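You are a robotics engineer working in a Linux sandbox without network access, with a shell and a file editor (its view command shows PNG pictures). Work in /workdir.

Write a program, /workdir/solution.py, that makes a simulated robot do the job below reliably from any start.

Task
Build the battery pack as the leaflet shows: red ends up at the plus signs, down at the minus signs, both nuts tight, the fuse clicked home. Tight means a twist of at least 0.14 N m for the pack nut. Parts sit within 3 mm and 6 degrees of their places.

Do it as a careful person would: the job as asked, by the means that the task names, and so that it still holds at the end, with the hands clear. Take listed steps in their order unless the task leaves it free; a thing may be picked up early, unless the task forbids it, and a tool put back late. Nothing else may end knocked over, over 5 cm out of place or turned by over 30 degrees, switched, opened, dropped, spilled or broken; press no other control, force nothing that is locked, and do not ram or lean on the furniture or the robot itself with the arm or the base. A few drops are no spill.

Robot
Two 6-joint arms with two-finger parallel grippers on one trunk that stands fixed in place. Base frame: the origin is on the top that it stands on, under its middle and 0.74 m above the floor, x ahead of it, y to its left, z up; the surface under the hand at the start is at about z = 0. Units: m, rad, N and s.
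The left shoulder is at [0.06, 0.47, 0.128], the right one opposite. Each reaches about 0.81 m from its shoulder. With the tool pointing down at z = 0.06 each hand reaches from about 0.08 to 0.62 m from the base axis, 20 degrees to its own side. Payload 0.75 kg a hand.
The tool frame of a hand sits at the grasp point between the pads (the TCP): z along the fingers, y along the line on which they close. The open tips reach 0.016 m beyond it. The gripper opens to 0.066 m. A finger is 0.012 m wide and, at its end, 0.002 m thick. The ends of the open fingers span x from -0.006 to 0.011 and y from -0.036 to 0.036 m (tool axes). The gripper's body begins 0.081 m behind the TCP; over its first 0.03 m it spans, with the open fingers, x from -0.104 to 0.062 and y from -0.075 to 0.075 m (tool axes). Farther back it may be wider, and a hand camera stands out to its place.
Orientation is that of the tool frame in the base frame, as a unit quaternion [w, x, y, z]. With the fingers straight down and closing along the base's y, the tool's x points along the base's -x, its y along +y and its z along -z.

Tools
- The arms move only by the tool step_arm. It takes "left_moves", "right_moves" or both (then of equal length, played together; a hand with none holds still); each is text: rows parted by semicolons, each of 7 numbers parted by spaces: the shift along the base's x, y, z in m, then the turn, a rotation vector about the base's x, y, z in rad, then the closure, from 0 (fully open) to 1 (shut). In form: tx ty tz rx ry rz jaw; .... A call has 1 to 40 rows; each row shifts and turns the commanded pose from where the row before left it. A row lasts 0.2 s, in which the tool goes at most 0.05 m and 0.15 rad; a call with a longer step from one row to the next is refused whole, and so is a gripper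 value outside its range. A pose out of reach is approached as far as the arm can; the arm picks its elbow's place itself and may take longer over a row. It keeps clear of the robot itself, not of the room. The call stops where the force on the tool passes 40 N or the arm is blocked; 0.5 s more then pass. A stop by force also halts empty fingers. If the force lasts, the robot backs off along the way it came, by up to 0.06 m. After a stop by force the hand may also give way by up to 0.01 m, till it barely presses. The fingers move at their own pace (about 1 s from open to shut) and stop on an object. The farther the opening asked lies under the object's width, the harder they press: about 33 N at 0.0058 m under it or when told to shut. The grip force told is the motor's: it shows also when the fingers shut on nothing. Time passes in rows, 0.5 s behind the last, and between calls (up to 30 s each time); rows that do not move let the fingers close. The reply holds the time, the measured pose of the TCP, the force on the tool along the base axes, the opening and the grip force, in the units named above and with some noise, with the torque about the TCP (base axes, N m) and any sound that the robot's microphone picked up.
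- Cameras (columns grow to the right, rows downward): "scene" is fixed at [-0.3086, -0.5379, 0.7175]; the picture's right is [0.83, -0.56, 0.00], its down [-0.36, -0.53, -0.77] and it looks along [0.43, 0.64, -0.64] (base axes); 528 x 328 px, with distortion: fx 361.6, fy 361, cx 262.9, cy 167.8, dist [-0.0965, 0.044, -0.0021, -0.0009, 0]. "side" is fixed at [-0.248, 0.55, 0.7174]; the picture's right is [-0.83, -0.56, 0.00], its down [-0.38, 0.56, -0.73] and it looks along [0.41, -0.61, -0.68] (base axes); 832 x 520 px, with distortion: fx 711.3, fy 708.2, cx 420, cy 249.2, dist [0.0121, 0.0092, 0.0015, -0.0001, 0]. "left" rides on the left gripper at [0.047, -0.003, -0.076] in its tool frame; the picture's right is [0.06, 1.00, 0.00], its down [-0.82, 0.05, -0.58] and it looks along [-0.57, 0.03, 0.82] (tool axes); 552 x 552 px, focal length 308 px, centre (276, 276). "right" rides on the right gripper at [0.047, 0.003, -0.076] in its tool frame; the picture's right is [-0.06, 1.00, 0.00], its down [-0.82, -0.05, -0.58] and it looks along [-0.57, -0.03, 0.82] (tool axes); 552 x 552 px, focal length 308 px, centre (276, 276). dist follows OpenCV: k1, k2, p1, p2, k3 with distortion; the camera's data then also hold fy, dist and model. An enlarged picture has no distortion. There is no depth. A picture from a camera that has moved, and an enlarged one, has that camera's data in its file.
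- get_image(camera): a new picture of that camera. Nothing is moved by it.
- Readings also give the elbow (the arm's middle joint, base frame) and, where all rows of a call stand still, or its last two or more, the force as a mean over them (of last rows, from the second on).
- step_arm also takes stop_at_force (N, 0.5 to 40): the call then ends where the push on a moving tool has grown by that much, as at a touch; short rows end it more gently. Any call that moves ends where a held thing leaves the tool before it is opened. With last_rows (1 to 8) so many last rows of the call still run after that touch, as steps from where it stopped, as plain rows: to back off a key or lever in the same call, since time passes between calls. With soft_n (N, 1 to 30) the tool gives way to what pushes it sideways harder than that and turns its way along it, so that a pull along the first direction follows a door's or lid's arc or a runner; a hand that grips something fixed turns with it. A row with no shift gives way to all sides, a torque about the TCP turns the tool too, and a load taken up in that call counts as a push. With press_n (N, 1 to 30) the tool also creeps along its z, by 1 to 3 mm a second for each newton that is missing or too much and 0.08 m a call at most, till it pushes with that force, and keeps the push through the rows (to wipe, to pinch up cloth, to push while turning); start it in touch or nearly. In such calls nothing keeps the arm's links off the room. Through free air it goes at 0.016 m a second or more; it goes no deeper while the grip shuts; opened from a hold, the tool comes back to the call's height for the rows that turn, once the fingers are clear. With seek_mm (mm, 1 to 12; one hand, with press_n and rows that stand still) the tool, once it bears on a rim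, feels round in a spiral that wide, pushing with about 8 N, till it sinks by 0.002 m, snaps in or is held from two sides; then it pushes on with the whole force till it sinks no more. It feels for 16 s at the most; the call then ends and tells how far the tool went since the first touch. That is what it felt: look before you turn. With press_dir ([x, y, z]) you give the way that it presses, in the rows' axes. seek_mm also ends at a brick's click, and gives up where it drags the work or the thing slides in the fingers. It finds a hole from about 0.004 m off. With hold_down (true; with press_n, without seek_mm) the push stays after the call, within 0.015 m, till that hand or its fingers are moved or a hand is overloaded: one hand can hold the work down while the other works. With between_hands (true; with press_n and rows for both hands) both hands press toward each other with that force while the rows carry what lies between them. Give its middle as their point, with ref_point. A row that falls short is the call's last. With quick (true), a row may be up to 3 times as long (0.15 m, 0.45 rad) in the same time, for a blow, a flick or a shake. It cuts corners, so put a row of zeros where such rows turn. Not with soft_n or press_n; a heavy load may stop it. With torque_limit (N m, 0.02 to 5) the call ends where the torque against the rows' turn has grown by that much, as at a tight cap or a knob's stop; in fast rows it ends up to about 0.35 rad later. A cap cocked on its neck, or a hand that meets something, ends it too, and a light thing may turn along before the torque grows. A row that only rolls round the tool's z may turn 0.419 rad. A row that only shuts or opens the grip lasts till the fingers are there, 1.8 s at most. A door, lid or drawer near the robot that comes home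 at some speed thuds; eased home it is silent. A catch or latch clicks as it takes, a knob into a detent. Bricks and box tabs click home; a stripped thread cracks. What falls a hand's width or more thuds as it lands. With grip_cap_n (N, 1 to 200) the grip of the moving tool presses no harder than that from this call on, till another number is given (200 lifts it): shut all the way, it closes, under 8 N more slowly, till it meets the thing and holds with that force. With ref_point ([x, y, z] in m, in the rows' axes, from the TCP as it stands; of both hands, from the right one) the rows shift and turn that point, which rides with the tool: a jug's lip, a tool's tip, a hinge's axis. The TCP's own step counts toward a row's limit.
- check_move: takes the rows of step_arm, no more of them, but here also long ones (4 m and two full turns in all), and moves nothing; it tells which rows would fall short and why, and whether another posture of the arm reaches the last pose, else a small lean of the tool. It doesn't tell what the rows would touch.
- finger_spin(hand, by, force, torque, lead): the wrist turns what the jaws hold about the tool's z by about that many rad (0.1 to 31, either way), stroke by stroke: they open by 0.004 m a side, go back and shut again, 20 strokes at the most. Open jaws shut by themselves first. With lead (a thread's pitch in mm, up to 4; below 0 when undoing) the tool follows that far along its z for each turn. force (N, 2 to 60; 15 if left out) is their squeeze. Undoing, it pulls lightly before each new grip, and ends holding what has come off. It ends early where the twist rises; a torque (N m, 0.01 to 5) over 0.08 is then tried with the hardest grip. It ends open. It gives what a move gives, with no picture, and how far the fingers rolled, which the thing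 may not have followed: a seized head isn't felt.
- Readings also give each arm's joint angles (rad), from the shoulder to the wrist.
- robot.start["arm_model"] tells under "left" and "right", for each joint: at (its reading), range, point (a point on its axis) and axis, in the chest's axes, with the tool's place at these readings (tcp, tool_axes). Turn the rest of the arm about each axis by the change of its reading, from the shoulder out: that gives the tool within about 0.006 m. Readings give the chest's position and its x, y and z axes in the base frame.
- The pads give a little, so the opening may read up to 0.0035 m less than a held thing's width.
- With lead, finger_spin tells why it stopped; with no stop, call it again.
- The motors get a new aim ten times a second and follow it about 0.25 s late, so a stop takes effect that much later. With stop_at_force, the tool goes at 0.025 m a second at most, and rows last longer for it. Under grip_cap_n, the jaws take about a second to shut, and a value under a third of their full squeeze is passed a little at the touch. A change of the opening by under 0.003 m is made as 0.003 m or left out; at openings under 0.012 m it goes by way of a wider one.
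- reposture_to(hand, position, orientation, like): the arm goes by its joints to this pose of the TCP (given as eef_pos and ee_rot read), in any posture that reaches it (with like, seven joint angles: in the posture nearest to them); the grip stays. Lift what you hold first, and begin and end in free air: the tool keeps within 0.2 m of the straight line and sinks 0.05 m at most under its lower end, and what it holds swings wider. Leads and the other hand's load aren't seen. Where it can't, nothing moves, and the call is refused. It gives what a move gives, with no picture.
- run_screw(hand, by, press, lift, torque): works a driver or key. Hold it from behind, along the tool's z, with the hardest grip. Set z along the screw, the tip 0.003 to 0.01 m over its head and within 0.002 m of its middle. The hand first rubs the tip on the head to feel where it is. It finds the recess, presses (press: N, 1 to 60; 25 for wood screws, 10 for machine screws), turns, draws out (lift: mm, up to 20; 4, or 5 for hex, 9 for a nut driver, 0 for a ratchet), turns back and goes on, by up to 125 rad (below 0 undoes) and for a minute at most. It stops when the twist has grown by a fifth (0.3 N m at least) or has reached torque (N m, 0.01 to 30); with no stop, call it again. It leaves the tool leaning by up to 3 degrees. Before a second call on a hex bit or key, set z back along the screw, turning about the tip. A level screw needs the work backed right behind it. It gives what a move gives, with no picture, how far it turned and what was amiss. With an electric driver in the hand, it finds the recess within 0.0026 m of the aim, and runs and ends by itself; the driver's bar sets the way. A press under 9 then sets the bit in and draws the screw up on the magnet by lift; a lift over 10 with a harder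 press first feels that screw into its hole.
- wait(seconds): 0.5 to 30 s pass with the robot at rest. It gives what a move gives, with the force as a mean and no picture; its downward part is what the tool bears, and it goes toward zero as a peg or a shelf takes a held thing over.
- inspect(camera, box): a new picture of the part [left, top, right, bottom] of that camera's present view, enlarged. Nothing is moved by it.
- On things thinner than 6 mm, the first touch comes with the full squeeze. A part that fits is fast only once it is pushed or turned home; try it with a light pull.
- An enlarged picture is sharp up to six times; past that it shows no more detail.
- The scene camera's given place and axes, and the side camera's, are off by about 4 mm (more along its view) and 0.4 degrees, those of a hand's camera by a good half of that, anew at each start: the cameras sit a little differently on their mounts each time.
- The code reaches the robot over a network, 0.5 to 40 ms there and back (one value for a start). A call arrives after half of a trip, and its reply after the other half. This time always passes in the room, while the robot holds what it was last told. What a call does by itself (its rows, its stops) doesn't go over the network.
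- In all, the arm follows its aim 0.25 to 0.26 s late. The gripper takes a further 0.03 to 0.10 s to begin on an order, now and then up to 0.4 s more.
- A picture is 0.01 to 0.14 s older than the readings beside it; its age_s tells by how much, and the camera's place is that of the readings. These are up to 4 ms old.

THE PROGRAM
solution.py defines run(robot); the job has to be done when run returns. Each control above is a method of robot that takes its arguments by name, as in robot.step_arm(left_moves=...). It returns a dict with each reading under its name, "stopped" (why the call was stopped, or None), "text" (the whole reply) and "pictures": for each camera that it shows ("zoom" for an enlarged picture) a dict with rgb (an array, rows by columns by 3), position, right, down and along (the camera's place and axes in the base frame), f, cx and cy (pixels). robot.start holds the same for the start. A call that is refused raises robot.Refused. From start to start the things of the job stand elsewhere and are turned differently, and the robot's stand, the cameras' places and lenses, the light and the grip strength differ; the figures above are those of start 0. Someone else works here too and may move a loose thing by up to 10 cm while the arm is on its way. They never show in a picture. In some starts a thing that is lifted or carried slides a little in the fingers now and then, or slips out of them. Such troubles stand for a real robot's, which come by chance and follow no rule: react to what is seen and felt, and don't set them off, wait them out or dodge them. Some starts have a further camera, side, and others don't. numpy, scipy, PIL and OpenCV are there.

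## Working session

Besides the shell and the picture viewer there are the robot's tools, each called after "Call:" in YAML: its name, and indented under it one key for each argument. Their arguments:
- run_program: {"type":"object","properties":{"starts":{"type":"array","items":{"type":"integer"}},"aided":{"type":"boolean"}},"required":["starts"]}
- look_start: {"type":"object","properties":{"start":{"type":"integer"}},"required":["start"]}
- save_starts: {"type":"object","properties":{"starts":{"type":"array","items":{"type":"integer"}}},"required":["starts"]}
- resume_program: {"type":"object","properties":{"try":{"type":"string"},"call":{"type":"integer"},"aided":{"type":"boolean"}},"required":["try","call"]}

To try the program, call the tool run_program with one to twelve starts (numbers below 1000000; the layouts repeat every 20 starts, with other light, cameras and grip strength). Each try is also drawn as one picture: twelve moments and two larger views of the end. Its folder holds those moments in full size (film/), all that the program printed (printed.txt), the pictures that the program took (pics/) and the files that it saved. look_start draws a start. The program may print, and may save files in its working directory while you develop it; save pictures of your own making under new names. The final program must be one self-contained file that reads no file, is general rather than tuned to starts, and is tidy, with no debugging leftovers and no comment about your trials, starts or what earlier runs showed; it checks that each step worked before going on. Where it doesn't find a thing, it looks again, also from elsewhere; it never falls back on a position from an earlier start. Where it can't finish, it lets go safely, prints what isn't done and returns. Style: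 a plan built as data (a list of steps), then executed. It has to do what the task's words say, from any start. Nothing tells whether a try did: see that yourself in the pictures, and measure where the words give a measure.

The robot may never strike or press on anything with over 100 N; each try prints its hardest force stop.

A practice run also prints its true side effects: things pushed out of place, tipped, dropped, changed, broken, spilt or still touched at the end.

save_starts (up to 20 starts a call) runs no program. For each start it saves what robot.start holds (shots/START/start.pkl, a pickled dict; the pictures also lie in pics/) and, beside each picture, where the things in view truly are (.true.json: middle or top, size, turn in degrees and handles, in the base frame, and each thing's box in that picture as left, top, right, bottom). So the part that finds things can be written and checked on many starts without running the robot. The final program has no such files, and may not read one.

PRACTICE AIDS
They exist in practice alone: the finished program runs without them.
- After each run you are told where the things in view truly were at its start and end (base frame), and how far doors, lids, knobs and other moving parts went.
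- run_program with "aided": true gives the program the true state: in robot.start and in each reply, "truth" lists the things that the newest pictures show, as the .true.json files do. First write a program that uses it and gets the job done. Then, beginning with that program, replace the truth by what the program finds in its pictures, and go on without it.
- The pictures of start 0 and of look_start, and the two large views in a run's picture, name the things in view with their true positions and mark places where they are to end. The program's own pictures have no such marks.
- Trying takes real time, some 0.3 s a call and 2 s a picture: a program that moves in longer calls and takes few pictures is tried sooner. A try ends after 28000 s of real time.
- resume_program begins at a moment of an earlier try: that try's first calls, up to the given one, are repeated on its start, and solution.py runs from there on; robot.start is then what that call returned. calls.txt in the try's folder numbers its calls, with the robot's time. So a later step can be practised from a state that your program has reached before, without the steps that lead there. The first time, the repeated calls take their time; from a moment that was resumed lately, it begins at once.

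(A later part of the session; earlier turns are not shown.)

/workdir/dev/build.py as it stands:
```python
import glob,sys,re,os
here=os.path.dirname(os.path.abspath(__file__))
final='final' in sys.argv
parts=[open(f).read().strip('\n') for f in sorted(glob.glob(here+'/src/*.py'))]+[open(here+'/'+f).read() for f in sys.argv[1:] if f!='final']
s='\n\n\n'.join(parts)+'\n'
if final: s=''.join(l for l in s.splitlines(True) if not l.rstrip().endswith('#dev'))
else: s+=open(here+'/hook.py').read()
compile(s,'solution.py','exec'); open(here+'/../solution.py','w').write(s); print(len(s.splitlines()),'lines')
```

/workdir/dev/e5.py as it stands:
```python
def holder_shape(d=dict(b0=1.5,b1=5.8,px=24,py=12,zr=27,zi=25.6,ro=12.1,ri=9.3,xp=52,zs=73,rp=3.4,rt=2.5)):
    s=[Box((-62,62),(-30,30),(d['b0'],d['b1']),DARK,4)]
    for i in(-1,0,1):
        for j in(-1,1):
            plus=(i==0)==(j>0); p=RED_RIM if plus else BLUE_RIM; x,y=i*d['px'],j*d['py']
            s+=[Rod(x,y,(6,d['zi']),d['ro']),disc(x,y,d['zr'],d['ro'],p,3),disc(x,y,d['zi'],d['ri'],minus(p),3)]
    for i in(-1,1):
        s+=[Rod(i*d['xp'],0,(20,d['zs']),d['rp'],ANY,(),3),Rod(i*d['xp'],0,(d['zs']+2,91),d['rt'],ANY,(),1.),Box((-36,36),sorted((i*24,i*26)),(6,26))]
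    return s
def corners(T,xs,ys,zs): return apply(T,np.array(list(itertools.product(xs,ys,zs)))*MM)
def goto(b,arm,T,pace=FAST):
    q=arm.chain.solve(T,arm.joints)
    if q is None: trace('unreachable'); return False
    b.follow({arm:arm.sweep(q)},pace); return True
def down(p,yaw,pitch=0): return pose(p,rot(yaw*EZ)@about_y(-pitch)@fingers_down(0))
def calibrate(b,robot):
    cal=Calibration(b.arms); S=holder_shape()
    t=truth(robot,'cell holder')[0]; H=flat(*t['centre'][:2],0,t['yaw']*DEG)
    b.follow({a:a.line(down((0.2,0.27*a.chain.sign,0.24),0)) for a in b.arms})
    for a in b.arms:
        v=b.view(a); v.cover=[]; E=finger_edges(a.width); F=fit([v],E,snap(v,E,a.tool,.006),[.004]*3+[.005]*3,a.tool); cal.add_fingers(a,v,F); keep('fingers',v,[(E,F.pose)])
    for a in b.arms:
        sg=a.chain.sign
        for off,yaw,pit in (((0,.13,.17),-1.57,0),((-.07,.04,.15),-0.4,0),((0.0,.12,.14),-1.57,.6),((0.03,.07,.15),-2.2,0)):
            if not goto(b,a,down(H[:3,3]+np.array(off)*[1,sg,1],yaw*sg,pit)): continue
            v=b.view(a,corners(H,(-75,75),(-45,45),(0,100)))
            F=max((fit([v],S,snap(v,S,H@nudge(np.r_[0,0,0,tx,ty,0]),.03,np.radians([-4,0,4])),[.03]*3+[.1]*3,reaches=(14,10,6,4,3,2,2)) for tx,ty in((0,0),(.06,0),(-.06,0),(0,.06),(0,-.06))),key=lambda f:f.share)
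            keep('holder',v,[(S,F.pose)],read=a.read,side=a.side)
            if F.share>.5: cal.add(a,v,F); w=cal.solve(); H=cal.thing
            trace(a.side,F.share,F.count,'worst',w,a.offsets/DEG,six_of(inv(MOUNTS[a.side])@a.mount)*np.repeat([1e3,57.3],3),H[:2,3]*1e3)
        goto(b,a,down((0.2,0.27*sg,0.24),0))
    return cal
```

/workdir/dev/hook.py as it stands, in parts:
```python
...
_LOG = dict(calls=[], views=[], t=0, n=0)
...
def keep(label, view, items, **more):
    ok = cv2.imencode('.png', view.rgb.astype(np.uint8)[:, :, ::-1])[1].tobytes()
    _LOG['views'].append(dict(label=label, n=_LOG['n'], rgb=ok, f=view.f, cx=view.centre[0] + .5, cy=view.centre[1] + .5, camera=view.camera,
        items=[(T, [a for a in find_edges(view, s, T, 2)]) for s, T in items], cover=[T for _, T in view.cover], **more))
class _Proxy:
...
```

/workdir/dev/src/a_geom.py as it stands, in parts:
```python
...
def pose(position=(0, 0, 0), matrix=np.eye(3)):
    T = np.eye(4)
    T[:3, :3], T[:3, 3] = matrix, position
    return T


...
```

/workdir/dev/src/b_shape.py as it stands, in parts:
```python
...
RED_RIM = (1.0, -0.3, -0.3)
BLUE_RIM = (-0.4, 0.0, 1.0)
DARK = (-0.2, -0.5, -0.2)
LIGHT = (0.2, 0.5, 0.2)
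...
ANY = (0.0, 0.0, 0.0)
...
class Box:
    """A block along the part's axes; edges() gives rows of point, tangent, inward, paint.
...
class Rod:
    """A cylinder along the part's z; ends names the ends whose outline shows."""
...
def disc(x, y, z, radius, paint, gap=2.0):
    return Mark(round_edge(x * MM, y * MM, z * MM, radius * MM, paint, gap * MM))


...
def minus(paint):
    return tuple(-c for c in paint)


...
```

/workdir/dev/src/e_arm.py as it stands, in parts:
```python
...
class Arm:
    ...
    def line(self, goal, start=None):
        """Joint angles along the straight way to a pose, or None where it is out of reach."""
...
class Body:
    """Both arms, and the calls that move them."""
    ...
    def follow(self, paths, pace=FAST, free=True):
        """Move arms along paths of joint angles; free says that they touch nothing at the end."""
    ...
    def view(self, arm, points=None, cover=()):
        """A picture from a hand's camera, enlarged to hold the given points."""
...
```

View /workdir/dev/t.png

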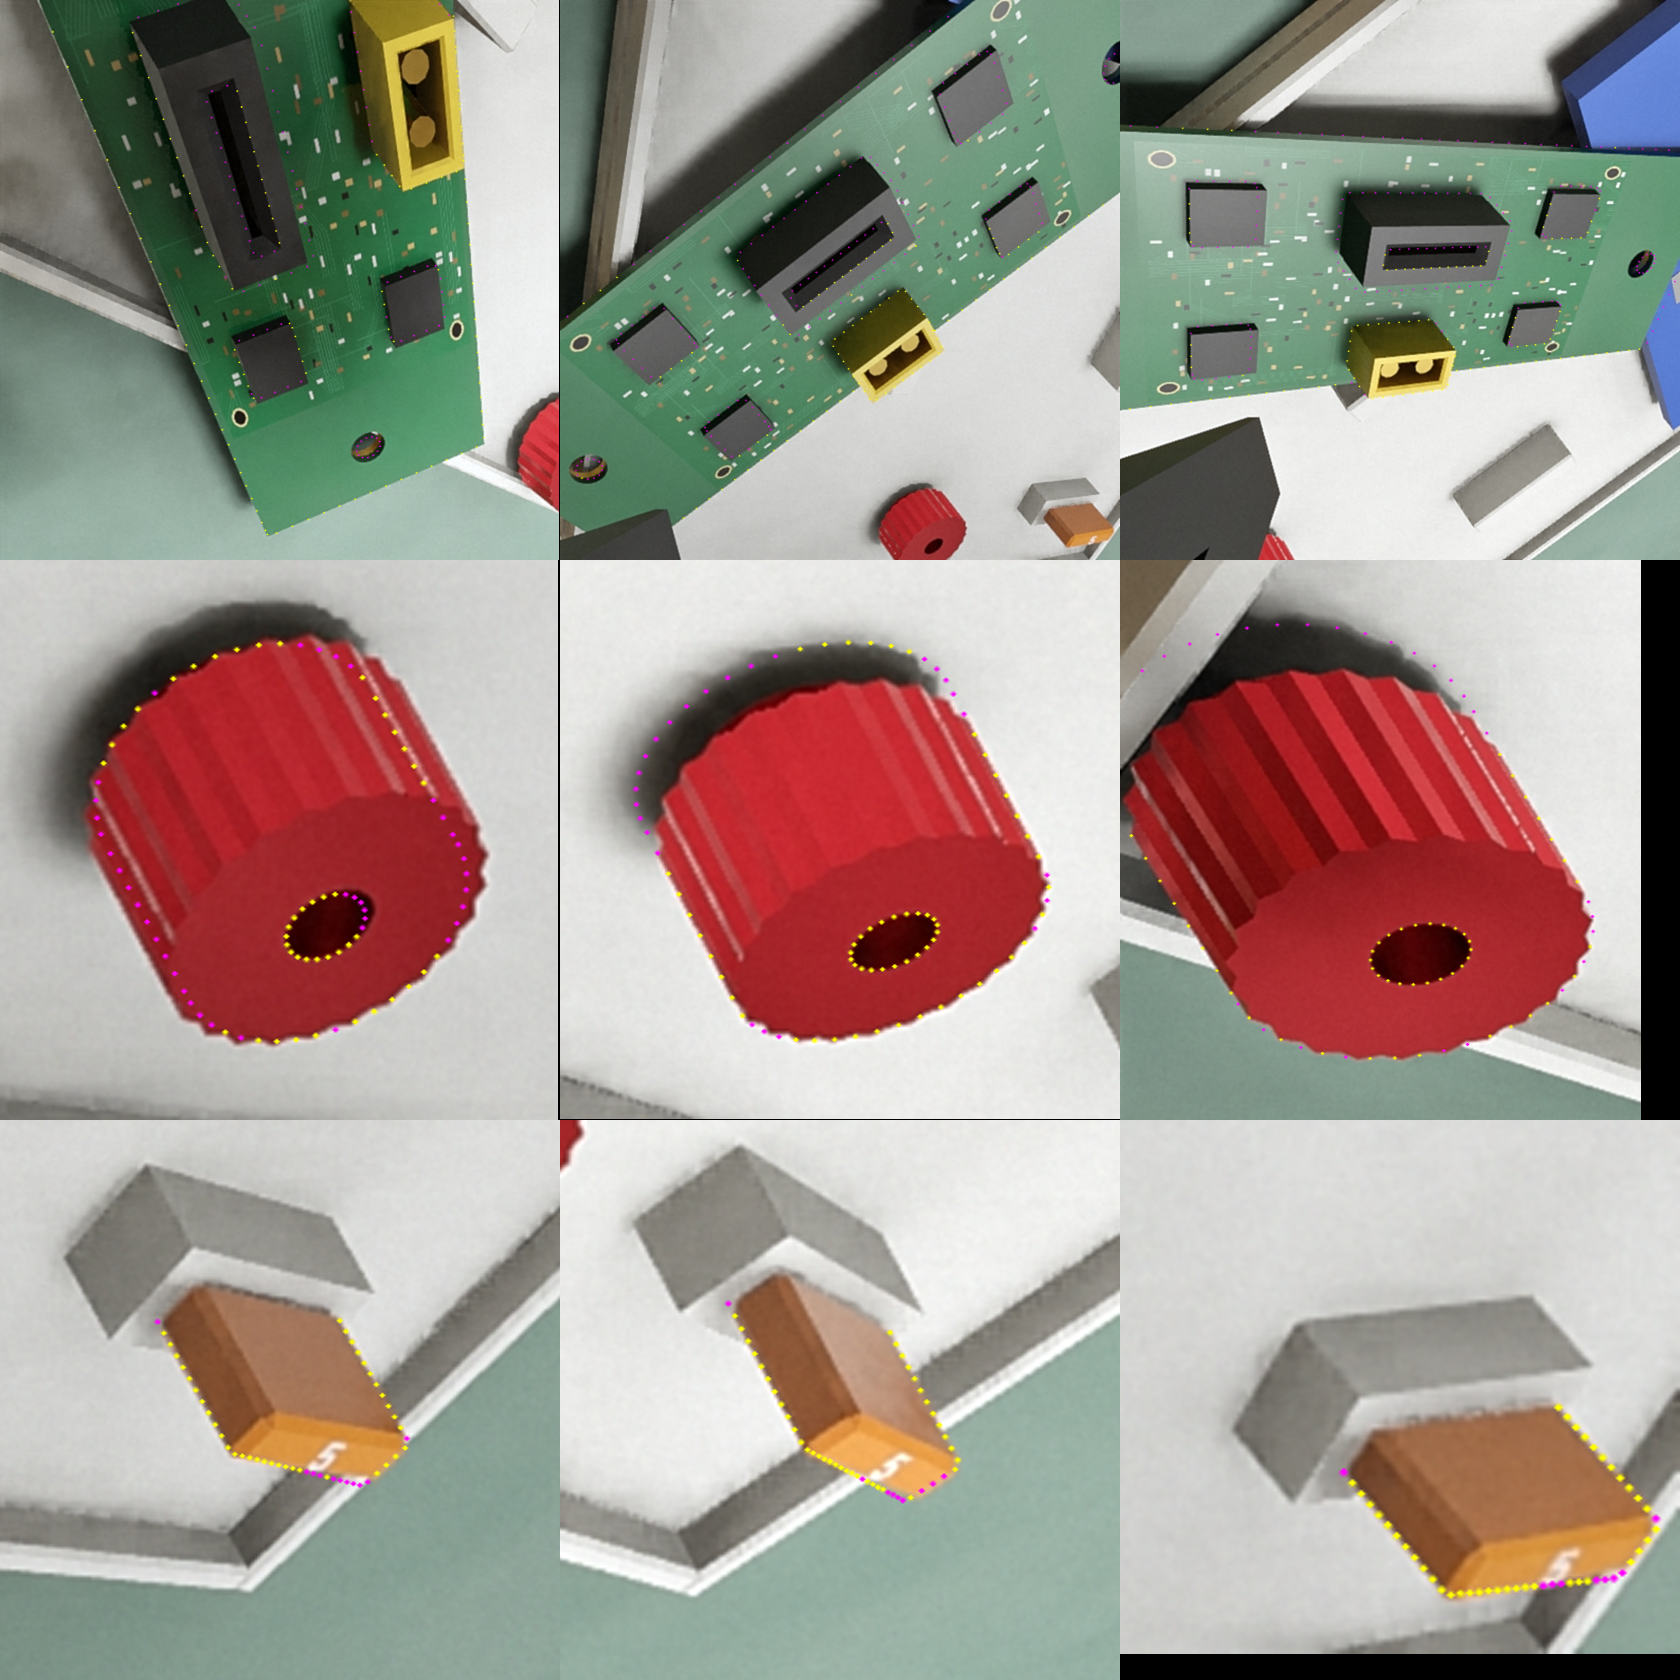

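```bash
cd /workdir/dev && python - <<'EOF'
s=open('hook.py').read()
s=s.replace("cover=[T for _, T in view.cover], **more))","cover=[T for _, T in view.cover], width=getattr(view, 'width', .066), **more))")
open('hook.py','w').write(s)
s=open('e5.py').read()
a=s.index('def holder_shape'); b=s.index('def corners')
s=s[:a]+'''def holder_shape():
    s=[Box((-62,62),(-30,30),(0,6.2),DARK,3,crease=LIGHT,foot=False)]
    for i in(-1,0,1):
        for j in(-1,1):
            plus=(i==0)==(j>0); p=RED_RIM if plus else BLUE_RIM; x,y=i*24,j*12
            s+=[Rod(x,y,(6,26.8),12.1),disc(x,y,28,12.1,p,3),disc(x,y,26.8,9.3,minus(p),3)]
    for i in(-1,1):
        s+=[Rod(i*52,0,(20,73),3.4,DARK,(),3),Rod(i*52,0,(76,92),2.5,ANY,(),2.),Box((-36,36),sorted((i*24,i*26)),(6,26)),disc(i*52,0,93.5,1.5,LIGHT,0.4)]
    return s
'''+s[b:]
s=s.replace("b.follow({a:a.line(down((0.2,0.27*a.chain.sign,0.24),0)) for a in b.arms})","b.follow({a:a.line(down((0.26,0.2*a.chain.sign,0.3),0)) for a in b.arms})")
s=s.replace("keep('fingers',v,[(E,F.pose)])","keep('fingers',v,[(E,F.pose)],side=a.side,tool=a.tool)")
s=s.replace("(((0,.13,.17),-1.57,0),((-.07,.04,.15),-0.4,0),((0.0,.12,.14),-1.57,.6),((0.03,.07,.15),-2.2,0))","(((0.03,.07,.16),-2.2,0),((0.0,.12,.15),-1.57,.6),((-.06,.04,.16),-0.4,0))")
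s=s.replace("        goto(b,a,down((0.2,0.27*sg,0.24),0))\n","        goto(b,a,down((0.09,0.22*sg,0.3),0))\n")
open('e5.py','w').write(s)
EOF
cat > e7.py <<'EOF'
def run(robot):
    _LOG['truth']=robot.start['truth']
    b=Body(robot); cal=calibrate(b,robot); H=cal.thing; _LOG['H']=H; _LOG['cal']=cal.values
    for a in b.arms: keep('survey',b.view(a),[],side=a.side)
    b.follow({a:a.line(down((0.28,0.22*a.chain.sign,0.3),0)) for a in b.arms})
    for a in b.arms: keep('survey',b.view(a),[],side=a.side)
    a=b.right
    for n,looks in(('protection board',((0,0,.05),(1.57,0,.06),(1.57,.5,.07))),('pack nut',((1.0,0,.05),(1.57,.5,.06))),('blade fuse',((1.57,0,.05),(0.3,0,.05)))):
        t=[t for t in _LOG['truth'] if t['name']==n][0]; c=np.array(t['centre'])
        for yaw,pit,z in looks:
            T=down(c+[0,0,.01],yaw,pit)@pose((0,0,-z))
            if goto(b,a,T):
                keep(n,b.view(a),[]); h=(65 if 'board' in n else 20); keep(n+' zoom',b.view(a,corners(pose(c),(-h,h),(-h,h),(-5,5))),[])
EOF
python build.py e5.py e7.py
```

```text
821 lines
```

Call:
run_program:
  starts: [0,3,7,10,11,14,15,18]
  aided: true

```text
start 0: the program ran to its end; ended at 55 s after 43 calls; force stops 0; side effects: none; picture: runs/010_start0/film.png
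truly, at the start (base frame, m): cell holder middle [0.125, 0.017, 0.047], turned -132.0 degrees; pack cell middle [0.144, 0.196, 0.037], turned 167.0 degrees; pack cell middle [0.074, 0.217, 0.037], turned -170.0 degrees; pack cell middle [0.121, 0.298, 0.037], turned -2.0 degrees; pack cell middle [0.146, 0.23, 0.037], turned 6.0 degrees; pack cell middle [0.22, 0.119, 0.033], turned 121.0 degrees; pack cell middle [0.121, 0.111, 0.033], turned -79.0 degrees; contact plate middle [0.201, -0.2, 0.009], turned -92.0 degrees; protection board middle [0.127, -0.27, 0.016], turned 112.0 degrees; blade fuse middle [0.067, -0.246, 0.014], turned -92.0 degrees; pack nut middle [0.097, -0.161, 0.011], turned -79.0 degrees; pack nut middle [0.028, -0.187, 0.009], turned 70.0 degrees; battery pack leaflet middle [0.381, 0.031, 0.133], turned -91.0 degrees; lid tray middle [0.141, -0.198, 0.008], turned -92.0 degrees; cell tray middle [0.14, 0.225, 0.009], turned -90.0 degrees
truly, at the end (base frame, m): cell holder middle [0.125, 0.017, 0.047], turned -132.0 degrees; pack cell middle [0.144, 0.196, 0.037], turned 167.0 degrees; pack cell middle [0.074, 0.217, 0.037], turned -170.0 degrees; pack cell middle [0.121, 0.298, 0.037], turned -2.0 degrees; pack cell middle [0.146, 0.23, 0.037], turned 6.0 degrees; pack cell middle [0.22, 0.119, 0.033], turned 121.0 degrees; pack cell middle [0.121, 0.111, 0.033], turned -79.0 degrees; contact plate middle [0.201, -0.2, 0.009], turned -92.0 degrees; protection board middle [0.127, -0.27, 0.016], turned 112.0 degrees; blade fuse middle [0.067, -0.246, 0.014], turned -92.0 degrees; pack nut middle [0.097, -0.161, 0.011], turned -79.0 degrees; pack nut middle [0.028, -0.187, 0.009], turned 70.0 degrees; lid tray middle [0.141, -0.198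, 0.008], turned -92.0 degrees; battery pack leaflet middle [0.381, 0.031, 0.133], turned -91.0 degrees; cell tray middle [0.14, 0.225, 0.009], turned -90.0 degrees
[  5     7] left 0.86 436 worst 1.013 [-0.    0.06  0.05 -0.14  0.82  0.02] [ 0.14 -3.56 -1.04  0.07  0.01 -0.02] [120.36  16.34]
[  7    11] left 0.871 444 worst 1.013 [ 0.   -0.03  0.15 -0.15  0.93  1.49] [ 0.05 -3.73 -0.97  0.    0.05 -0.02] [122.14  16.62]
[  9    15] left 0.913 400 worst 1.204 [-0.   -0.    0.11 -0.02  0.84  1.51] [ 0.01 -3.51 -0.96  0.2   0.07 -0.01] [122.09  16.21]
[ 12    23] right 0.817 407 worst 1.201 [ 0.44  0.62  0.35 -1.12 -1.44  0.26] [ 2.14  1.94  0.27  0.03 -0.03  0.32] [125.67  16.68]
[ 14    27] right 0.86 437 worst 2.584 [ 0.24  0.98 -0.36 -0.77 -0.67 -0.09] [ 2.33  1.6   1.11 -0.01 -0.17  0.27] [124.98  16.71]
[ 16    31] right 0.831 417 worst 4.934 [ 0.53  0.72 -0.26 -0.74 -0.33  0.63] [ 2.11  0.81  2.53 -0.31 -0.36  0.11] [123.    17.06]
[ 43    55] real 134.982 cpu 11.083

start 3: the program ran to its end; ended at 56 s after 43 calls; force stops 0; side effects: none; picture: runs/010_start3/film.png
truly, at the start (base frame, m): cell holder middle [0.188, -0.011, 0.047], turned 102.0 degrees; pack cell middle [0.126, 0.254, 0.037], turned -4.0 degrees; pack cell middle [0.271, 0.181, 0.037], turned -79.0 degrees; pack cell middle [0.188, 0.244, 0.037], turned -100.0 degrees; pack cell middle [0.232, 0.15, 0.037], turned -26.0 degrees; pack cell middle [0.175, 0.301, 0.033], turned -100.0 degrees; pack cell middle [0.28, 0.252, 0.033], turned 106.0 degrees; contact plate middle [0.25, -0.19, 0.009], turned -90.0 degrees; protection board middle [0.153, -0.157, 0.021], turned -15.0 degrees; blade fuse middle [0.118, -0.24, 0.014], turned -90.0 degrees; pack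 nut middle [0.106, -0.113, 0.011], turned -166.0 degrees; pack nut middle [0.132, -0.172, 0.011], turned 73.0 degrees; battery pack leaflet middle [0.426, -0.009, 0.133], turned -86.0 degrees; lid tray middle [0.19, -0.19, 0.008], turned -90.0 degrees; cell tray middle [0.198, 0.208, 0.009], turned -75.0 degrees
truly, at the end (base frame, m): cell holder middle [0.188, -0.011, 0.047], turned 102.0 degrees; pack cell middle [0.126, 0.254, 0.037], turned -4.0 degrees; pack cell middle [0.271, 0.181, 0.037], turned -79.0 degrees; pack cell middle [0.188, 0.244, 0.037], turned -100.0 degrees; pack cell middle [0.232, 0.15, 0.037], turned -26.0 degrees; pack cell middle [0.175, 0.301, 0.033], turned -100.0 degrees; pack cell middle [0.28, 0.252, 0.033], turned 106.0 degrees; contact plate middle [0.25, -0.19, 0.009], turned -90.0 degrees; protection board middle [0.153, -0.157, 0.021], turned -15.0 degrees; blade fuse middle [0.118, -0.24, 0.014], turned -90.0 degrees; pack nut middle [0.106, -0.113, 0.011], turned -166.0 degrees; pack nut middle [0.132, -0.172, 0.011], turned 73.0 degrees; lid tray middle [0.19, -0.19, 0.008], turned -90.0 degrees; cell tray middle [0.198, 0.208, 0.009], turned -75.0 degrees; battery pack leaflet middle [0.426, -0.009, 0.133], turned -86.0 degrees
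[  5     7] left 0.798 408 worst 0.426 [-0.    0.33  0.23 -6.47  0.8   0.31] [-1.49 -0.6   0.59  0.02 -0.01 -0.1 ] [197.41   0.37]
[  7    11] left 0.701 323 worst 0.661 [-0.    0.35  0.2  -6.42  1.09  3.08] [-1.37 -0.76  0.6  -0.08 -0.07 -0.13] [200.48  -0.69]
[  9    15] left 0.886 443 worst 1.017 [ 0.    0.39  0.17 -6.41  1.11  3.2 ] [-1.41 -0.87  0.69 -0.16 -0.04 -0.11] [200.58  -0.99]
[ 12    23] right 0.606 306 worst 2.778 [ 2.5   1.15 -2.16 -4.58  2.4   3.52] [-1.05  1.36  3.71  0.27  0.13  0.19] [180.98  -7.21]
[ 14    27] right 0.708 327 worst 6.517 [ 2.27  0.62 -0.68 -4.15  1.09  3.01] [-0.37  1.5   3.67  0.38 -0.26  0.06] [181.08  -9.22]
[ 16    32] right 0.888 451 worst 7.086 [ 2.05  0.57 -0.43 -4.41  1.01  2.59] [-0.7   1.07  3.68 -0.15  0.09  0.23] [181.38 -11.08]
[ 43    55] real 138.643 cpu 10.782

start 7: the program ran to its end; ended at 56 s after 43 calls; force stops 0; side effects: none; picture: runs/010_start7/film.png
truly, at the start (base frame, m): cell holder middle [0.275, 0.062, 0.047], turned 171.0 degrees; pack cell middle [0.2, 0.2, 0.033], turned 32.0 degrees; pack cell middle [0.234, 0.161, 0.033], turned -16.0 degrees; pack cell middle [0.345, 0.321, 0.037], turned 73.0 degrees; pack cell middle [0.291, 0.205, 0.037], turned -123.0 degrees; pack cell middle [0.292, 0.241, 0.037], turned -173.0 degrees; pack cell middle [0.2, 0.335, 0.033], turned 75.0 degrees; contact plate middle [0.35, -0.14, 0.009], turned -90.0 degrees; protection board middle [0.341, -0.229, 0.014], turned -103.0 degrees; blade fuse middle [0.218, -0.19, 0.014], turned -90.0 degrees; pack nut middle [0.246, -0.068, 0.011], turned 34.0 degrees; pack nut middle [0.176, -0.125, 0.009], turned -89.0 degrees; lid tray middle [0.29, -0.14, 0.008], turned -90.0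 degrees; battery pack leaflet middle [0.535, 0.09, 0.133], turned -86.0 degrees; cell tray middle [0.29, 0.255, 0.009], turned -90.0 degrees
truly, at the end (base frame, m): cell holder middle [0.275, 0.062, 0.047], turned 171.0 degrees; pack cell middle [0.2, 0.2, 0.033], turned 32.0 degrees; pack cell middle [0.234, 0.161, 0.033], turned -16.0 degrees; pack cell middle [0.345, 0.321, 0.037], turned 73.0 degrees; pack cell middle [0.291, 0.205, 0.037], turned -123.0 degrees; pack cell middle [0.292, 0.241, 0.037], turned -173.0 degrees; pack cell middle [0.2, 0.335, 0.033], turned 75.0 degrees; contact plate middle [0.35, -0.14, 0.009], turned -90.0 degrees; protection board middle [0.341, -0.229, 0.014], turned -103.0 degrees; blade fuse middle [0.218, -0.19, 0.014], turned -90.0 degrees; pack nut middle [0.246, -0.068, 0.011], turned 34.0 degrees; pack nut middle [0.176, -0.125, 0.009], turned -89.0 degrees; lid tray middle [0.29, -0.14, 0.008], turned -90.0 degrees; cell tray middle [0.29, 0.255, 0.009], turned -90.0 degrees; battery pack leaflet middle [0.535, 0.09, 0.133], turned -86.0 degrees
[  5     7] left 0.916 414 worst 0.319 [ 0.    0.03  0.    0.23 -2.11 -0.04] [ 0.8  -0.48 -1.47  0.02  0.03 -0.05] [284.93  59.89]
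[  7    11] left 0.906 460 worst 0.638 [ 0.    0.19 -0.27  0.08 -1.81 -3.04] [ 0.78 -0.66 -1.43 -0.08  0.04 -0.05] [282.07  61.51]
[  9    15] left 0.862 437 worst 1.223 [ 0.    0.03 -0.1   0.21 -1.92 -3.06] [ 1.07 -0.42 -1.33  0.12 -0.12 -0.09] [281.36  61.74]
[ 12    23] right 0.74 347 worst 1.22 [-0.04 -0.04 -0.07  0.21 -1.64  1.31] [-0.23 -0.79 -0.58  0.04 -0.01 -0.07] [280.82  61.44]
[ 14    27] right 0.86 437 worst 1.179 [ 0.04 -0.13  0.06  0.13 -1.61  1.4 ] [-0.18 -0.79 -0.58  0.03 -0.03 -0.08] [280.37  61.01]
[ 16    32] right 0.648 332 worst 8.434 [-0.05 -0.4   0.06  0.39 -1.33  1.19] [ 0.21  0.37 -0.64  0.86 -0.25 -0.16] [279.9  59.6]
[ 43    56] real 142.143 cpu 11.162

start 10: the program ran to its end; ended at 56 s after 43 calls; force stops 0; side effects: none; picture: runs/010_start10/film.png
truly, at the start (base frame, m): cell holder middle [0.303, 0.008, 0.047], turned 145.0 degrees; pack cell middle [0.253, 0.27, 0.037], turned 54.0 degrees; pack cell middle [0.256, 0.215, 0.037], turned 52.0 degrees; pack cell middle [0.367, 0.282, 0.037], turned 175.0 degrees; pack cell middle [0.325, 0.25, 0.037], turned -23.0 degrees; pack cell middle [0.329, 0.14, 0.037], turned -81.0 degrees; pack cell middle [0.389, 0.208, 0.037], turned 24.0 degrees; contact plate middle [0.404, -0.184, 0.009], turned -84.0 degrees; protection board middle [0.316, -0.155, 0.02], turned -49.0 degrees; blade fuse middle [0.277, -0.248, 0.014], turned -84.0 degrees; pack nut middle [0.224, -0.146, 0.008], turned 0.0 degrees; pack nut middle [0.229, -0.195, 0.007], turned -126.0 degrees; lid tray middle [0.344, -0.191, 0.008], turned -84.0 degrees; battery pack leaflet middle [0.588, -0.016, 0.133], turned -93.0 degrees; cell tray middle [0.324, 0.212, 0.009], turned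 -86.0 degrees
truly, at the end (base frame, m): cell holder middle [0.303, 0.008, 0.047], turned 145.0 degrees; pack cell middle [0.253, 0.27, 0.037], turned 54.0 degrees; pack cell middle [0.256, 0.215, 0.037], turned 52.0 degrees; pack cell middle [0.367, 0.282, 0.037], turned 175.0 degrees; pack cell middle [0.325, 0.25, 0.037], turned -23.0 degrees; pack cell middle [0.329, 0.14, 0.037], turned -81.0 degrees; pack cell middle [0.389, 0.208, 0.037], turned 24.0 degrees; contact plate middle [0.404, -0.184, 0.009], turned -84.0 degrees; protection board middle [0.316, -0.155, 0.02], turned -49.0 degrees; blade fuse middle [0.277, -0.248, 0.014], turned -84.0 degrees; pack nut middle [0.224, -0.146, 0.008], turned 0.0 degrees; pack nut middle [0.229, -0.195, 0.007], turned -126.0 degrees; lid tray middle [0.344, -0.191, 0.008], turned -84.0 degrees; cell tray middle [0.324, 0.212, 0.009], turned -86.0 degrees; battery pack leaflet middle [0.588, -0.016, 0.133], turned -93.0 degrees
[  5     7] left 0.864 427 worst 0.499 [ 0.    0.1   0.08 -2.71  1.71  0.12] [ 0.96 -0.9   0.09  0.05  0.03 -0.18] [301.33  16.37]
[  7    11] left 0.855 435 worst 0.774 [-0.    0.16 -0.04 -2.76  1.84  2.14] [ 1.1  -1.02  0.07 -0.04 -0.04 -0.2 ] [304.17  15.39]
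[  9    15] left 0.87 462 worst 1.181 [-0.    0.11 -0.01 -2.69  1.72  2.16] [ 1.36 -0.83  0.14  0.13 -0.18 -0.24] [304.12  15.29]
[ 12    24] right 0.643 328 worst 1.186 [ 1.47 -0.27 -0.61 -0.44 -0.18  1.1 ] [ 0.34 -0.48  5.48  0.11  0.03 -0.03] [298.48  12.01]
[ 14    27] right 0.82 418 worst 5.946 [ 0.5  -0.36  0.1   0.89 -1.34 -0.69] [ 0.78  0.3   5.63  0.67 -0.23 -0.12] [301.08  12.29]
[ 16    32] right 0.821 407 worst 6.971 [ 0.47 -0.26  0.12  0.93 -1.31 -0.88] [ 0.79  0.12  5.62  0.5  -0.18 -0.09] [300.42  11.73]
[ 43    56] real 140.666 cpu 11.13

start 11: the program ran to its end; ended at 55 s after 43 calls; force stops 0; side effects: none; picture: runs/010_start11/film.png
truly, at the start (base frame, m): cell holder middle [0.292, -0.016, 0.047], turned 15.0 degrees; pack cell middle [0.381, 0.182, 0.033], turned -5.0 degrees; pack cell middle [0.306, 0.196, 0.037], turned 57.0 degrees; pack cell middle [0.255, 0.105, 0.037], turned -90.0 degrees; pack cell middle [0.223, 0.134, 0.037], turned 95.0 degrees; pack cell middle [0.247, 0.177, 0.037], turned -27.0 degrees; pack cell middle [0.345, 0.227, 0.037], turned -95.0 degrees; contact plate middle [0.341, -0.252, 0.009], turned 90.0 degrees; protection board middle [0.199, -0.157, 0.018], turned -177.0 degrees; blade fuse middle [0.215, -0.276, 0.014], turned -93.0 degrees; pack nut middle [0.219, -0.17, 0.012], turned -93.0 degrees; pack nut middle [0.197, -0.228, 0.011], turned 14.0 degrees; lid tray middle [0.289, -0.23, 0.008], turned -93.0 degrees; cell tray middle [0.29, 0.155, 0.009], turned -90.0 degrees; battery pack leaflet middle [0.527, -0.021, 0.133], turned -92.0 degrees
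truly, at the end (base frame, m): cell holder middle [0.292, -0.016, 0.047], turned 15.0 degrees; pack cell middle [0.381, 0.182, 0.033], turned -5.0 degrees; pack cell middle [0.306, 0.196, 0.037], turned 57.0 degrees; pack cell middle [0.255, 0.105, 0.037], turned -90.0 degrees; pack cell middle [0.223, 0.134, 0.037], turned 95.0 degrees; pack cell middle [0.247, 0.177, 0.037], turned -27.0 degrees; pack cell middle [0.345, 0.227, 0.037], turned -95.0 degrees; contact plate middle [0.341, -0.252, 0.009], turned 90.0 degrees; protection board middle [0.199, -0.157, 0.018], turned -177.0 degrees; blade fuse middle [0.215, -0.276, 0.014], turned -93.0 degrees; pack nut middle [0.219, -0.17, 0.012], turned -93.0 degrees; pack nut middle [0.197, -0.228, 0.011], turned 14.0 degrees; lid tray middle [0.289, -0.23, 0.008], turned -93.0 degrees; cell tray middle [0.29, 0.155, 0.009], turned -90.0 degrees; battery pack leaflet middle [0.527, -0.021, 0.133], turned -92.0 degrees
[  5     6] left 0.839 390 worst 0.455 [ 0.   -0.09 -0.07  1.04 -1.12 -0.05] [-3.69 -1.1   5.05  0.02 -0.05 -0.12] [295.78 -18.95]
[  7    10] left 0.88 448 worst 0.727 [-0.   -0.11 -0.03  1.05 -1.   -1.61] [-3.68 -1.11  5.05  0.01 -0.05 -0.12] [293.42 -17.55]
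[  9    15] left 0.791 404 worst 1.589 [ 0.   -0.25  0.16  0.92 -1.23 -1.69] [-3.13 -1.19  5.14 -0.06 -0.38 -0.23] [293.28 -17.36]
[ 12    23] right 0.857 400 worst 1.593 [ 0.57  0.19  0.1  -1.25 -2.15  3.27] [-1.93 -2.27 -1.49  0.08 -0.08  0.1 ] [298.01 -15.22]
[ 14    27] right 0.85 432 worst 1.627 [ 0.5   0.3  -0.04 -1.25 -2.04  2.78] [-1.8  -2.35 -1.4   0.06 -0.14  0.08] [298.17 -15.76]
[ 16    31] right 0.835 424 worst 2.119 [ 0.5   0.38 -0.1  -1.16 -1.98  2.75] [-1.6  -2.35 -1.45  0.08 -0.25  0.05] [298.08 -15.64]
[ 43    55] real 135.772 cpu 11.175

start 14: the program ran to its end; ended at 55 s after 43 calls; force stops 0; side effects: none; picture: runs/010_start14/film.png
truly, at the start (base frame, m): cell holder middle [0.226, 0.084, 0.047], turned -127.0 degrees; pack cell middle [0.218, 0.351, 0.033], turned -41.0 degrees; pack cell middle [0.24, 0.235, 0.037], turned -42.0 degrees; pack cell middle [0.173, 0.207, 0.037], turned -171.0 degrees; pack cell middle [0.308, 0.193, 0.037], turned 132.0 degrees; pack cell middle [0.15, 0.298, 0.033], turned -31.0 degrees; pack cell middle [0.306, 0.238, 0.037], turned 25.0 degrees; contact plate middle [0.289, -0.128, 0.009], turned -100.0 degrees; protection board middle [0.161, -0.059, 0.016], turned -18.0 degrees; blade fuse middle [0.168, -0.19, 0.014], turned -90.0 degrees; pack nut middle [0.168, -0.085, 0.011], turned -90.0 degrees; pack nut middle [0.168, -0.135, 0.011], turned -90.0 degrees; lid tray middle [0.24, -0.14, 0.008], turned -90.0 degrees; battery pack leaflet middle [0.486, 0.184, 0.133], turned -89.0 degrees; cell tray middle [0.24, 0.255, 0.009], turned -90.0 degrees
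truly, at the end (base frame, m): cell holder middle [0.226, 0.084, 0.047], turned -127.0 degrees; pack cell middle [0.218, 0.351, 0.033], turned -41.0 degrees; pack cell middle [0.24, 0.235, 0.037], turned -42.0 degrees; pack cell middle [0.173, 0.207, 0.037], turned -171.0 degrees; pack cell middle [0.308, 0.193, 0.037], turned 132.0 degrees; pack cell middle [0.15, 0.298, 0.033], turned -31.0 degrees; pack cell middle [0.306, 0.238, 0.037], turned 25.0 degrees; contact plate middle [0.289, -0.128, 0.009], turned -100.0 degrees; protection board middle [0.161, -0.059, 0.016], turned -18.0 degrees; blade fuse middle [0.168, -0.19, 0.014], turned -90.0 degrees; pack nut middle [0.168, -0.085, 0.011], turned -90.0 degrees; pack nut middle [0.168, -0.135, 0.011], turned -90.0 degrees; lid tray middle [0.24, -0.14, 0.008], turned -90.0 degrees; battery pack leaflet middle [0.486, 0.184, 0.133], turned -89.0 degrees; cell tray middle [0.24, 0.255, 0.009], turned -90.0 degrees
[  5     7] left 0.866 440 worst 0.679 [ 0.    0.04  0.03 -1.67 -0.54  0.04] [ 0.68 -1.19 -3.04  0.03  0.04 -0.23] [233.45  85.55]
[  7    11] left 0.806 404 worst 0.814 [ 0.   -0.26  0.45 -1.83 -0.85 -1.29] [ 0.88 -1.18 -3.21  0.01 -0.06 -0.25] [232.    87.29]
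[  9    15] left 0.882 417 worst 0.787 [ 0.   -0.29  0.49 -1.88 -0.86 -1.43] [ 0.97 -1.18 -3.25 -0.03 -0.12 -0.27] [231.7  87.6]
[ 12    23] right 0.829 407 worst 0.802 [-0.87 -0.11 -0.1   2.26  0.55 -2.06] [-1.3  -1.69  0.66  0.02  0.01 -0.03] [226.15  85.36]
[ 14    27] right 0.819 406 worst 0.834 [-0.83 -0.22  0.09  2.33  0.48 -1.93] [-1.29 -1.67  0.66  0.03  0.   -0.04] [225.47  85.26]
[ 16    31] right 0.795 399 worst 0.951 [-0.84 -0.2   0.05  2.43  0.45 -1.93] [-1.33 -1.42  0.63  0.22  0.01 -0.04] [225.44  85.43]
[ 43    55] real 130.997 cpu 11.037

start 15: the program ran to its end; ended at 55 s after 43 calls; force stops 0; side effects: none; picture: runs/010_start15/film.png
truly, at the start (base frame, m): cell holder middle [0.272, 0.021, 0.047], turned 77.0 degrees; pack cell middle [0.259, 0.274, 0.037], turned -38.0 degrees; pack cell middle [0.203, 0.351, 0.033], turned 124.0 degrees; pack cell middle [0.149, 0.265, 0.033], turned -105.0 degrees; pack cell middle [0.303, 0.283, 0.037], turned 104.0 degrees; pack cell middle [0.353, 0.194, 0.009], turned -118.0 degrees; pack cell middle [0.326, 0.35, 0.033], turned -19.0 degrees; contact plate middle [0.299, -0.158, 0.009], turned -92.0 degrees; protection board middle [0.129, -0.1, 0.015], turned 40.0 degrees; blade fuse middle [0.165, -0.203, 0.014], turned -92.0 degrees; pack nut middle [0.167, -0.097, 0.012], turned -93.0 degrees; pack nut middle [0.151, -0.142, 0.011], turned -32.0 degrees; battery pack leaflet middle [0.48, -0.005, 0.133], turned -92.0 degrees; lid tray middle [0.239, -0.155, 0.008], turned -92.0 degrees; cell tray middle [0.24, 0.255, 0.009], turned -90.0 degrees
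truly, at the end (base frame, m): cell holder middle [0.272, 0.021, 0.047], turned 77.0 degrees; pack cell middle [0.259, 0.274, 0.037], turned -38.0 degrees; pack cell middle [0.203, 0.351, 0.033], turned 124.0 degrees; pack cell middle [0.149, 0.265, 0.033], turned -105.0 degrees; pack cell middle [0.303, 0.283, 0.037], turned 104.0 degrees; pack cell middle [0.353, 0.194, 0.009], turned -118.0 degrees; pack cell middle [0.326, 0.35, 0.033], turned -19.0 degrees; contact plate middle [0.299, -0.158, 0.009], turned -92.0 degrees; protection board middle [0.057, -0.062, 0.006], turned 42.0 degrees; blade fuse middle [0.165, -0.203, 0.014], turned -92.0 degrees; pack nut middle [0.169, -0.098, 0.011], turned -92.0 degrees; pack nut middle [0.151, -0.142, 0.011], turned -32.0 degrees; lid tray middle [0.239, -0.155, 0.008], turned -92.0 degrees; cell tray middle [0.24, 0.255, 0.009], turned -90.0 degrees; battery pack leaflet middle [0.48, -0.005, 0.133], turned -92.0 degrees
[  5     7] left 0.848 431 worst 0.273 [-0.    0.16  0.09 -3.92 -1.92  0.07] [ 0.2   1.6  -1.26 -0.    0.01  0.06] [283.71  30.59]
[  7    11] left 0.751 352 worst 0.881 [ 0.    0.2   0.02 -4.04 -1.74  3.28] [ 0.33  1.57 -1.28 -0.03 -0.05  0.04] [287.59  29.38]
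[  9    15] left 0.915 453 worst 1.203 [ 0.    0.21  0.03 -4.02 -1.75  3.36] [ 0.36  1.54 -1.18 -0.05 -0.07  0.03] [287.55  29.26]
[ 12    23] right 0.71 362 worst 1.229 [ 0.39  0.01 -0.69 -0.41  2.41  0.92] [-1.47  2.16 -3.9   0.05  0.06  0.02] [269.16  20.12]
[ 14    27] right 0.711 329 worst 4.641 [-0.52  0.23 -0.64  0.56  1.69 -0.61] [-1.28  2.7  -3.76  0.39 -0.04 -0.02] [272.56  20.77]
[ 16    31] right 0.802 409 worst 5.252 [-0.55  0.36 -0.69  0.56  1.69 -0.66] [-1.21  2.49 -3.74  0.25 -0.05 -0.01] [272.8   20.65]
[ 43    55] real 139.13 cpu 10.916

start 18: the program ran to its end; ended at 54 s after 43 calls; force stops 0; side effects: none; picture: runs/010_start18/film.png
truly, at the start (base frame, m): cell holder middle [0.222, 0.046, 0.047], turned 179.0 degrees; pack cell middle [0.187, 0.217, 0.037], turned 161.0 degrees; pack cell middle [0.266, 0.286, 0.037], turned -17.0 degrees; pack cell middle [0.234, 0.183, 0.037], turned -101.0 degrees; pack cell middle [0.329, 0.166, 0.033], turned -121.0 degrees; pack cell middle [0.195, 0.16, 0.033], turned 93.0 degrees; pack cell middle [0.275, 0.205, 0.037], turned -90.0 degrees; contact plate middle [0.3, -0.14, 0.009], turned -90.0 degrees; protection board middle [0.179, -0.113, 0.021], turned 36.0 degrees; blade fuse middle [0.168, -0.19, 0.014], turned -90.0 degrees; pack nut middle [0.168, -0.085, 0.011], turned -90.0 degrees; battery pack leaflet middle [0.482, 0.038, 0.133], turned -92.0 degrees; lid tray middle [0.24, -0.14, 0.008], turned -90.0 degrees; cell tray middle [0.24, 0.255, 0.009], turned -90.0 degrees
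truly, at the end (base frame, m): cell holder middle [0.222, 0.046, 0.047], turned 179.0 degrees; pack cell middle [0.187, 0.217, 0.037], turned 161.0 degrees; pack cell middle [0.266, 0.286, 0.037], turned -17.0 degrees; pack cell middle [0.234, 0.183, 0.037], turned -101.0 degrees; pack cell middle [0.329, 0.166, 0.033], turned -121.0 degrees; pack cell middle [0.195, 0.16, 0.033], turned 93.0 degrees; pack cell middle [0.275, 0.205, 0.037], turned -90.0 degrees; contact plate middle [0.3, -0.14, 0.009], turned -90.0 degrees; protection board middle [0.179, -0.113, 0.021], turned 36.0 degrees; blade fuse middle [0.168, -0.19, 0.014], turned -90.0 degrees; pack nut middle [0.168, -0.085, 0.011], turned -90.0 degrees; pack nut middle [0.168, -0.135, 0.011], turned -90.0 degrees; lid tray middle [0.24, -0.14, 0.008], turned -90.0 degrees; cell tray middle [0.24, 0.255, 0.009], turned -90.0 degrees; battery pack leaflet middle [0.482, 0.038, 0.133], turned -92.0 degrees
[  5     7] left 0.924 416 worst 0.261 [-0.   -0.01 -0.02  3.6  -1.33 -0.1 ] [-0.6  -0.59 -0.33  0.01  0.   -0.05] [215.62  40.66]
[  7    10] left 0.876 445 worst 0.374 [ 0.   -0.01  0.    3.74 -1.5   1.82] [-0.63 -0.57 -0.31  0.03  0.02 -0.05] [217.48  38.99]
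[  9    15] left 0.882 442 worst 0.611 [-0.   -0.06  0.05  3.75 -1.44  1.81] [-0.68 -0.62 -0.28 -0.02  0.05 -0.04] [217.09  39.22]
[ 12    22] right 0.8 345 worst 1.663 [-1.08 -0.72  0.47  3.7  -1.36 -0.65] [-0.99 -2.23  0.81 -0.09 -0.1   0.04] [227.38  43.33]
[ 14    26] right 0.853 434 worst 1.97 [-1.66 -0.35 -0.11  4.02 -1.48 -1.39] [-1.41 -2.09  0.8  -0.02  0.13  0.11] [230.93  45.54]
[ 16    30] right 0.715 359 worst 1.895 [-1.61 -0.19 -0.32  4.1  -1.46 -1.24] [-1.19 -1.98  0.71  0.13 -0.06  0.03] [231.52  46.45]
[ 43    54] real 139.267 cpu 11.04
```

```bash
cd /workdir/runs; tail -qn1 010*/printed.txt
```

```text
[ 43    55] real 134.982 cpu 11.083
[ 43    56] real 140.666 cpu 11.13
[ 43    55] real 135.772 cpu 11.175
[ 43    55] real 130.997 cpu 11.037
[ 43    55] real 139.13 cpu 10.916
[ 43    54] real 139.267 cpu 11.04
[ 43    55] real 138.643 cpu 10.782
[ 43    56] real 142.143 cpu 11.162
```

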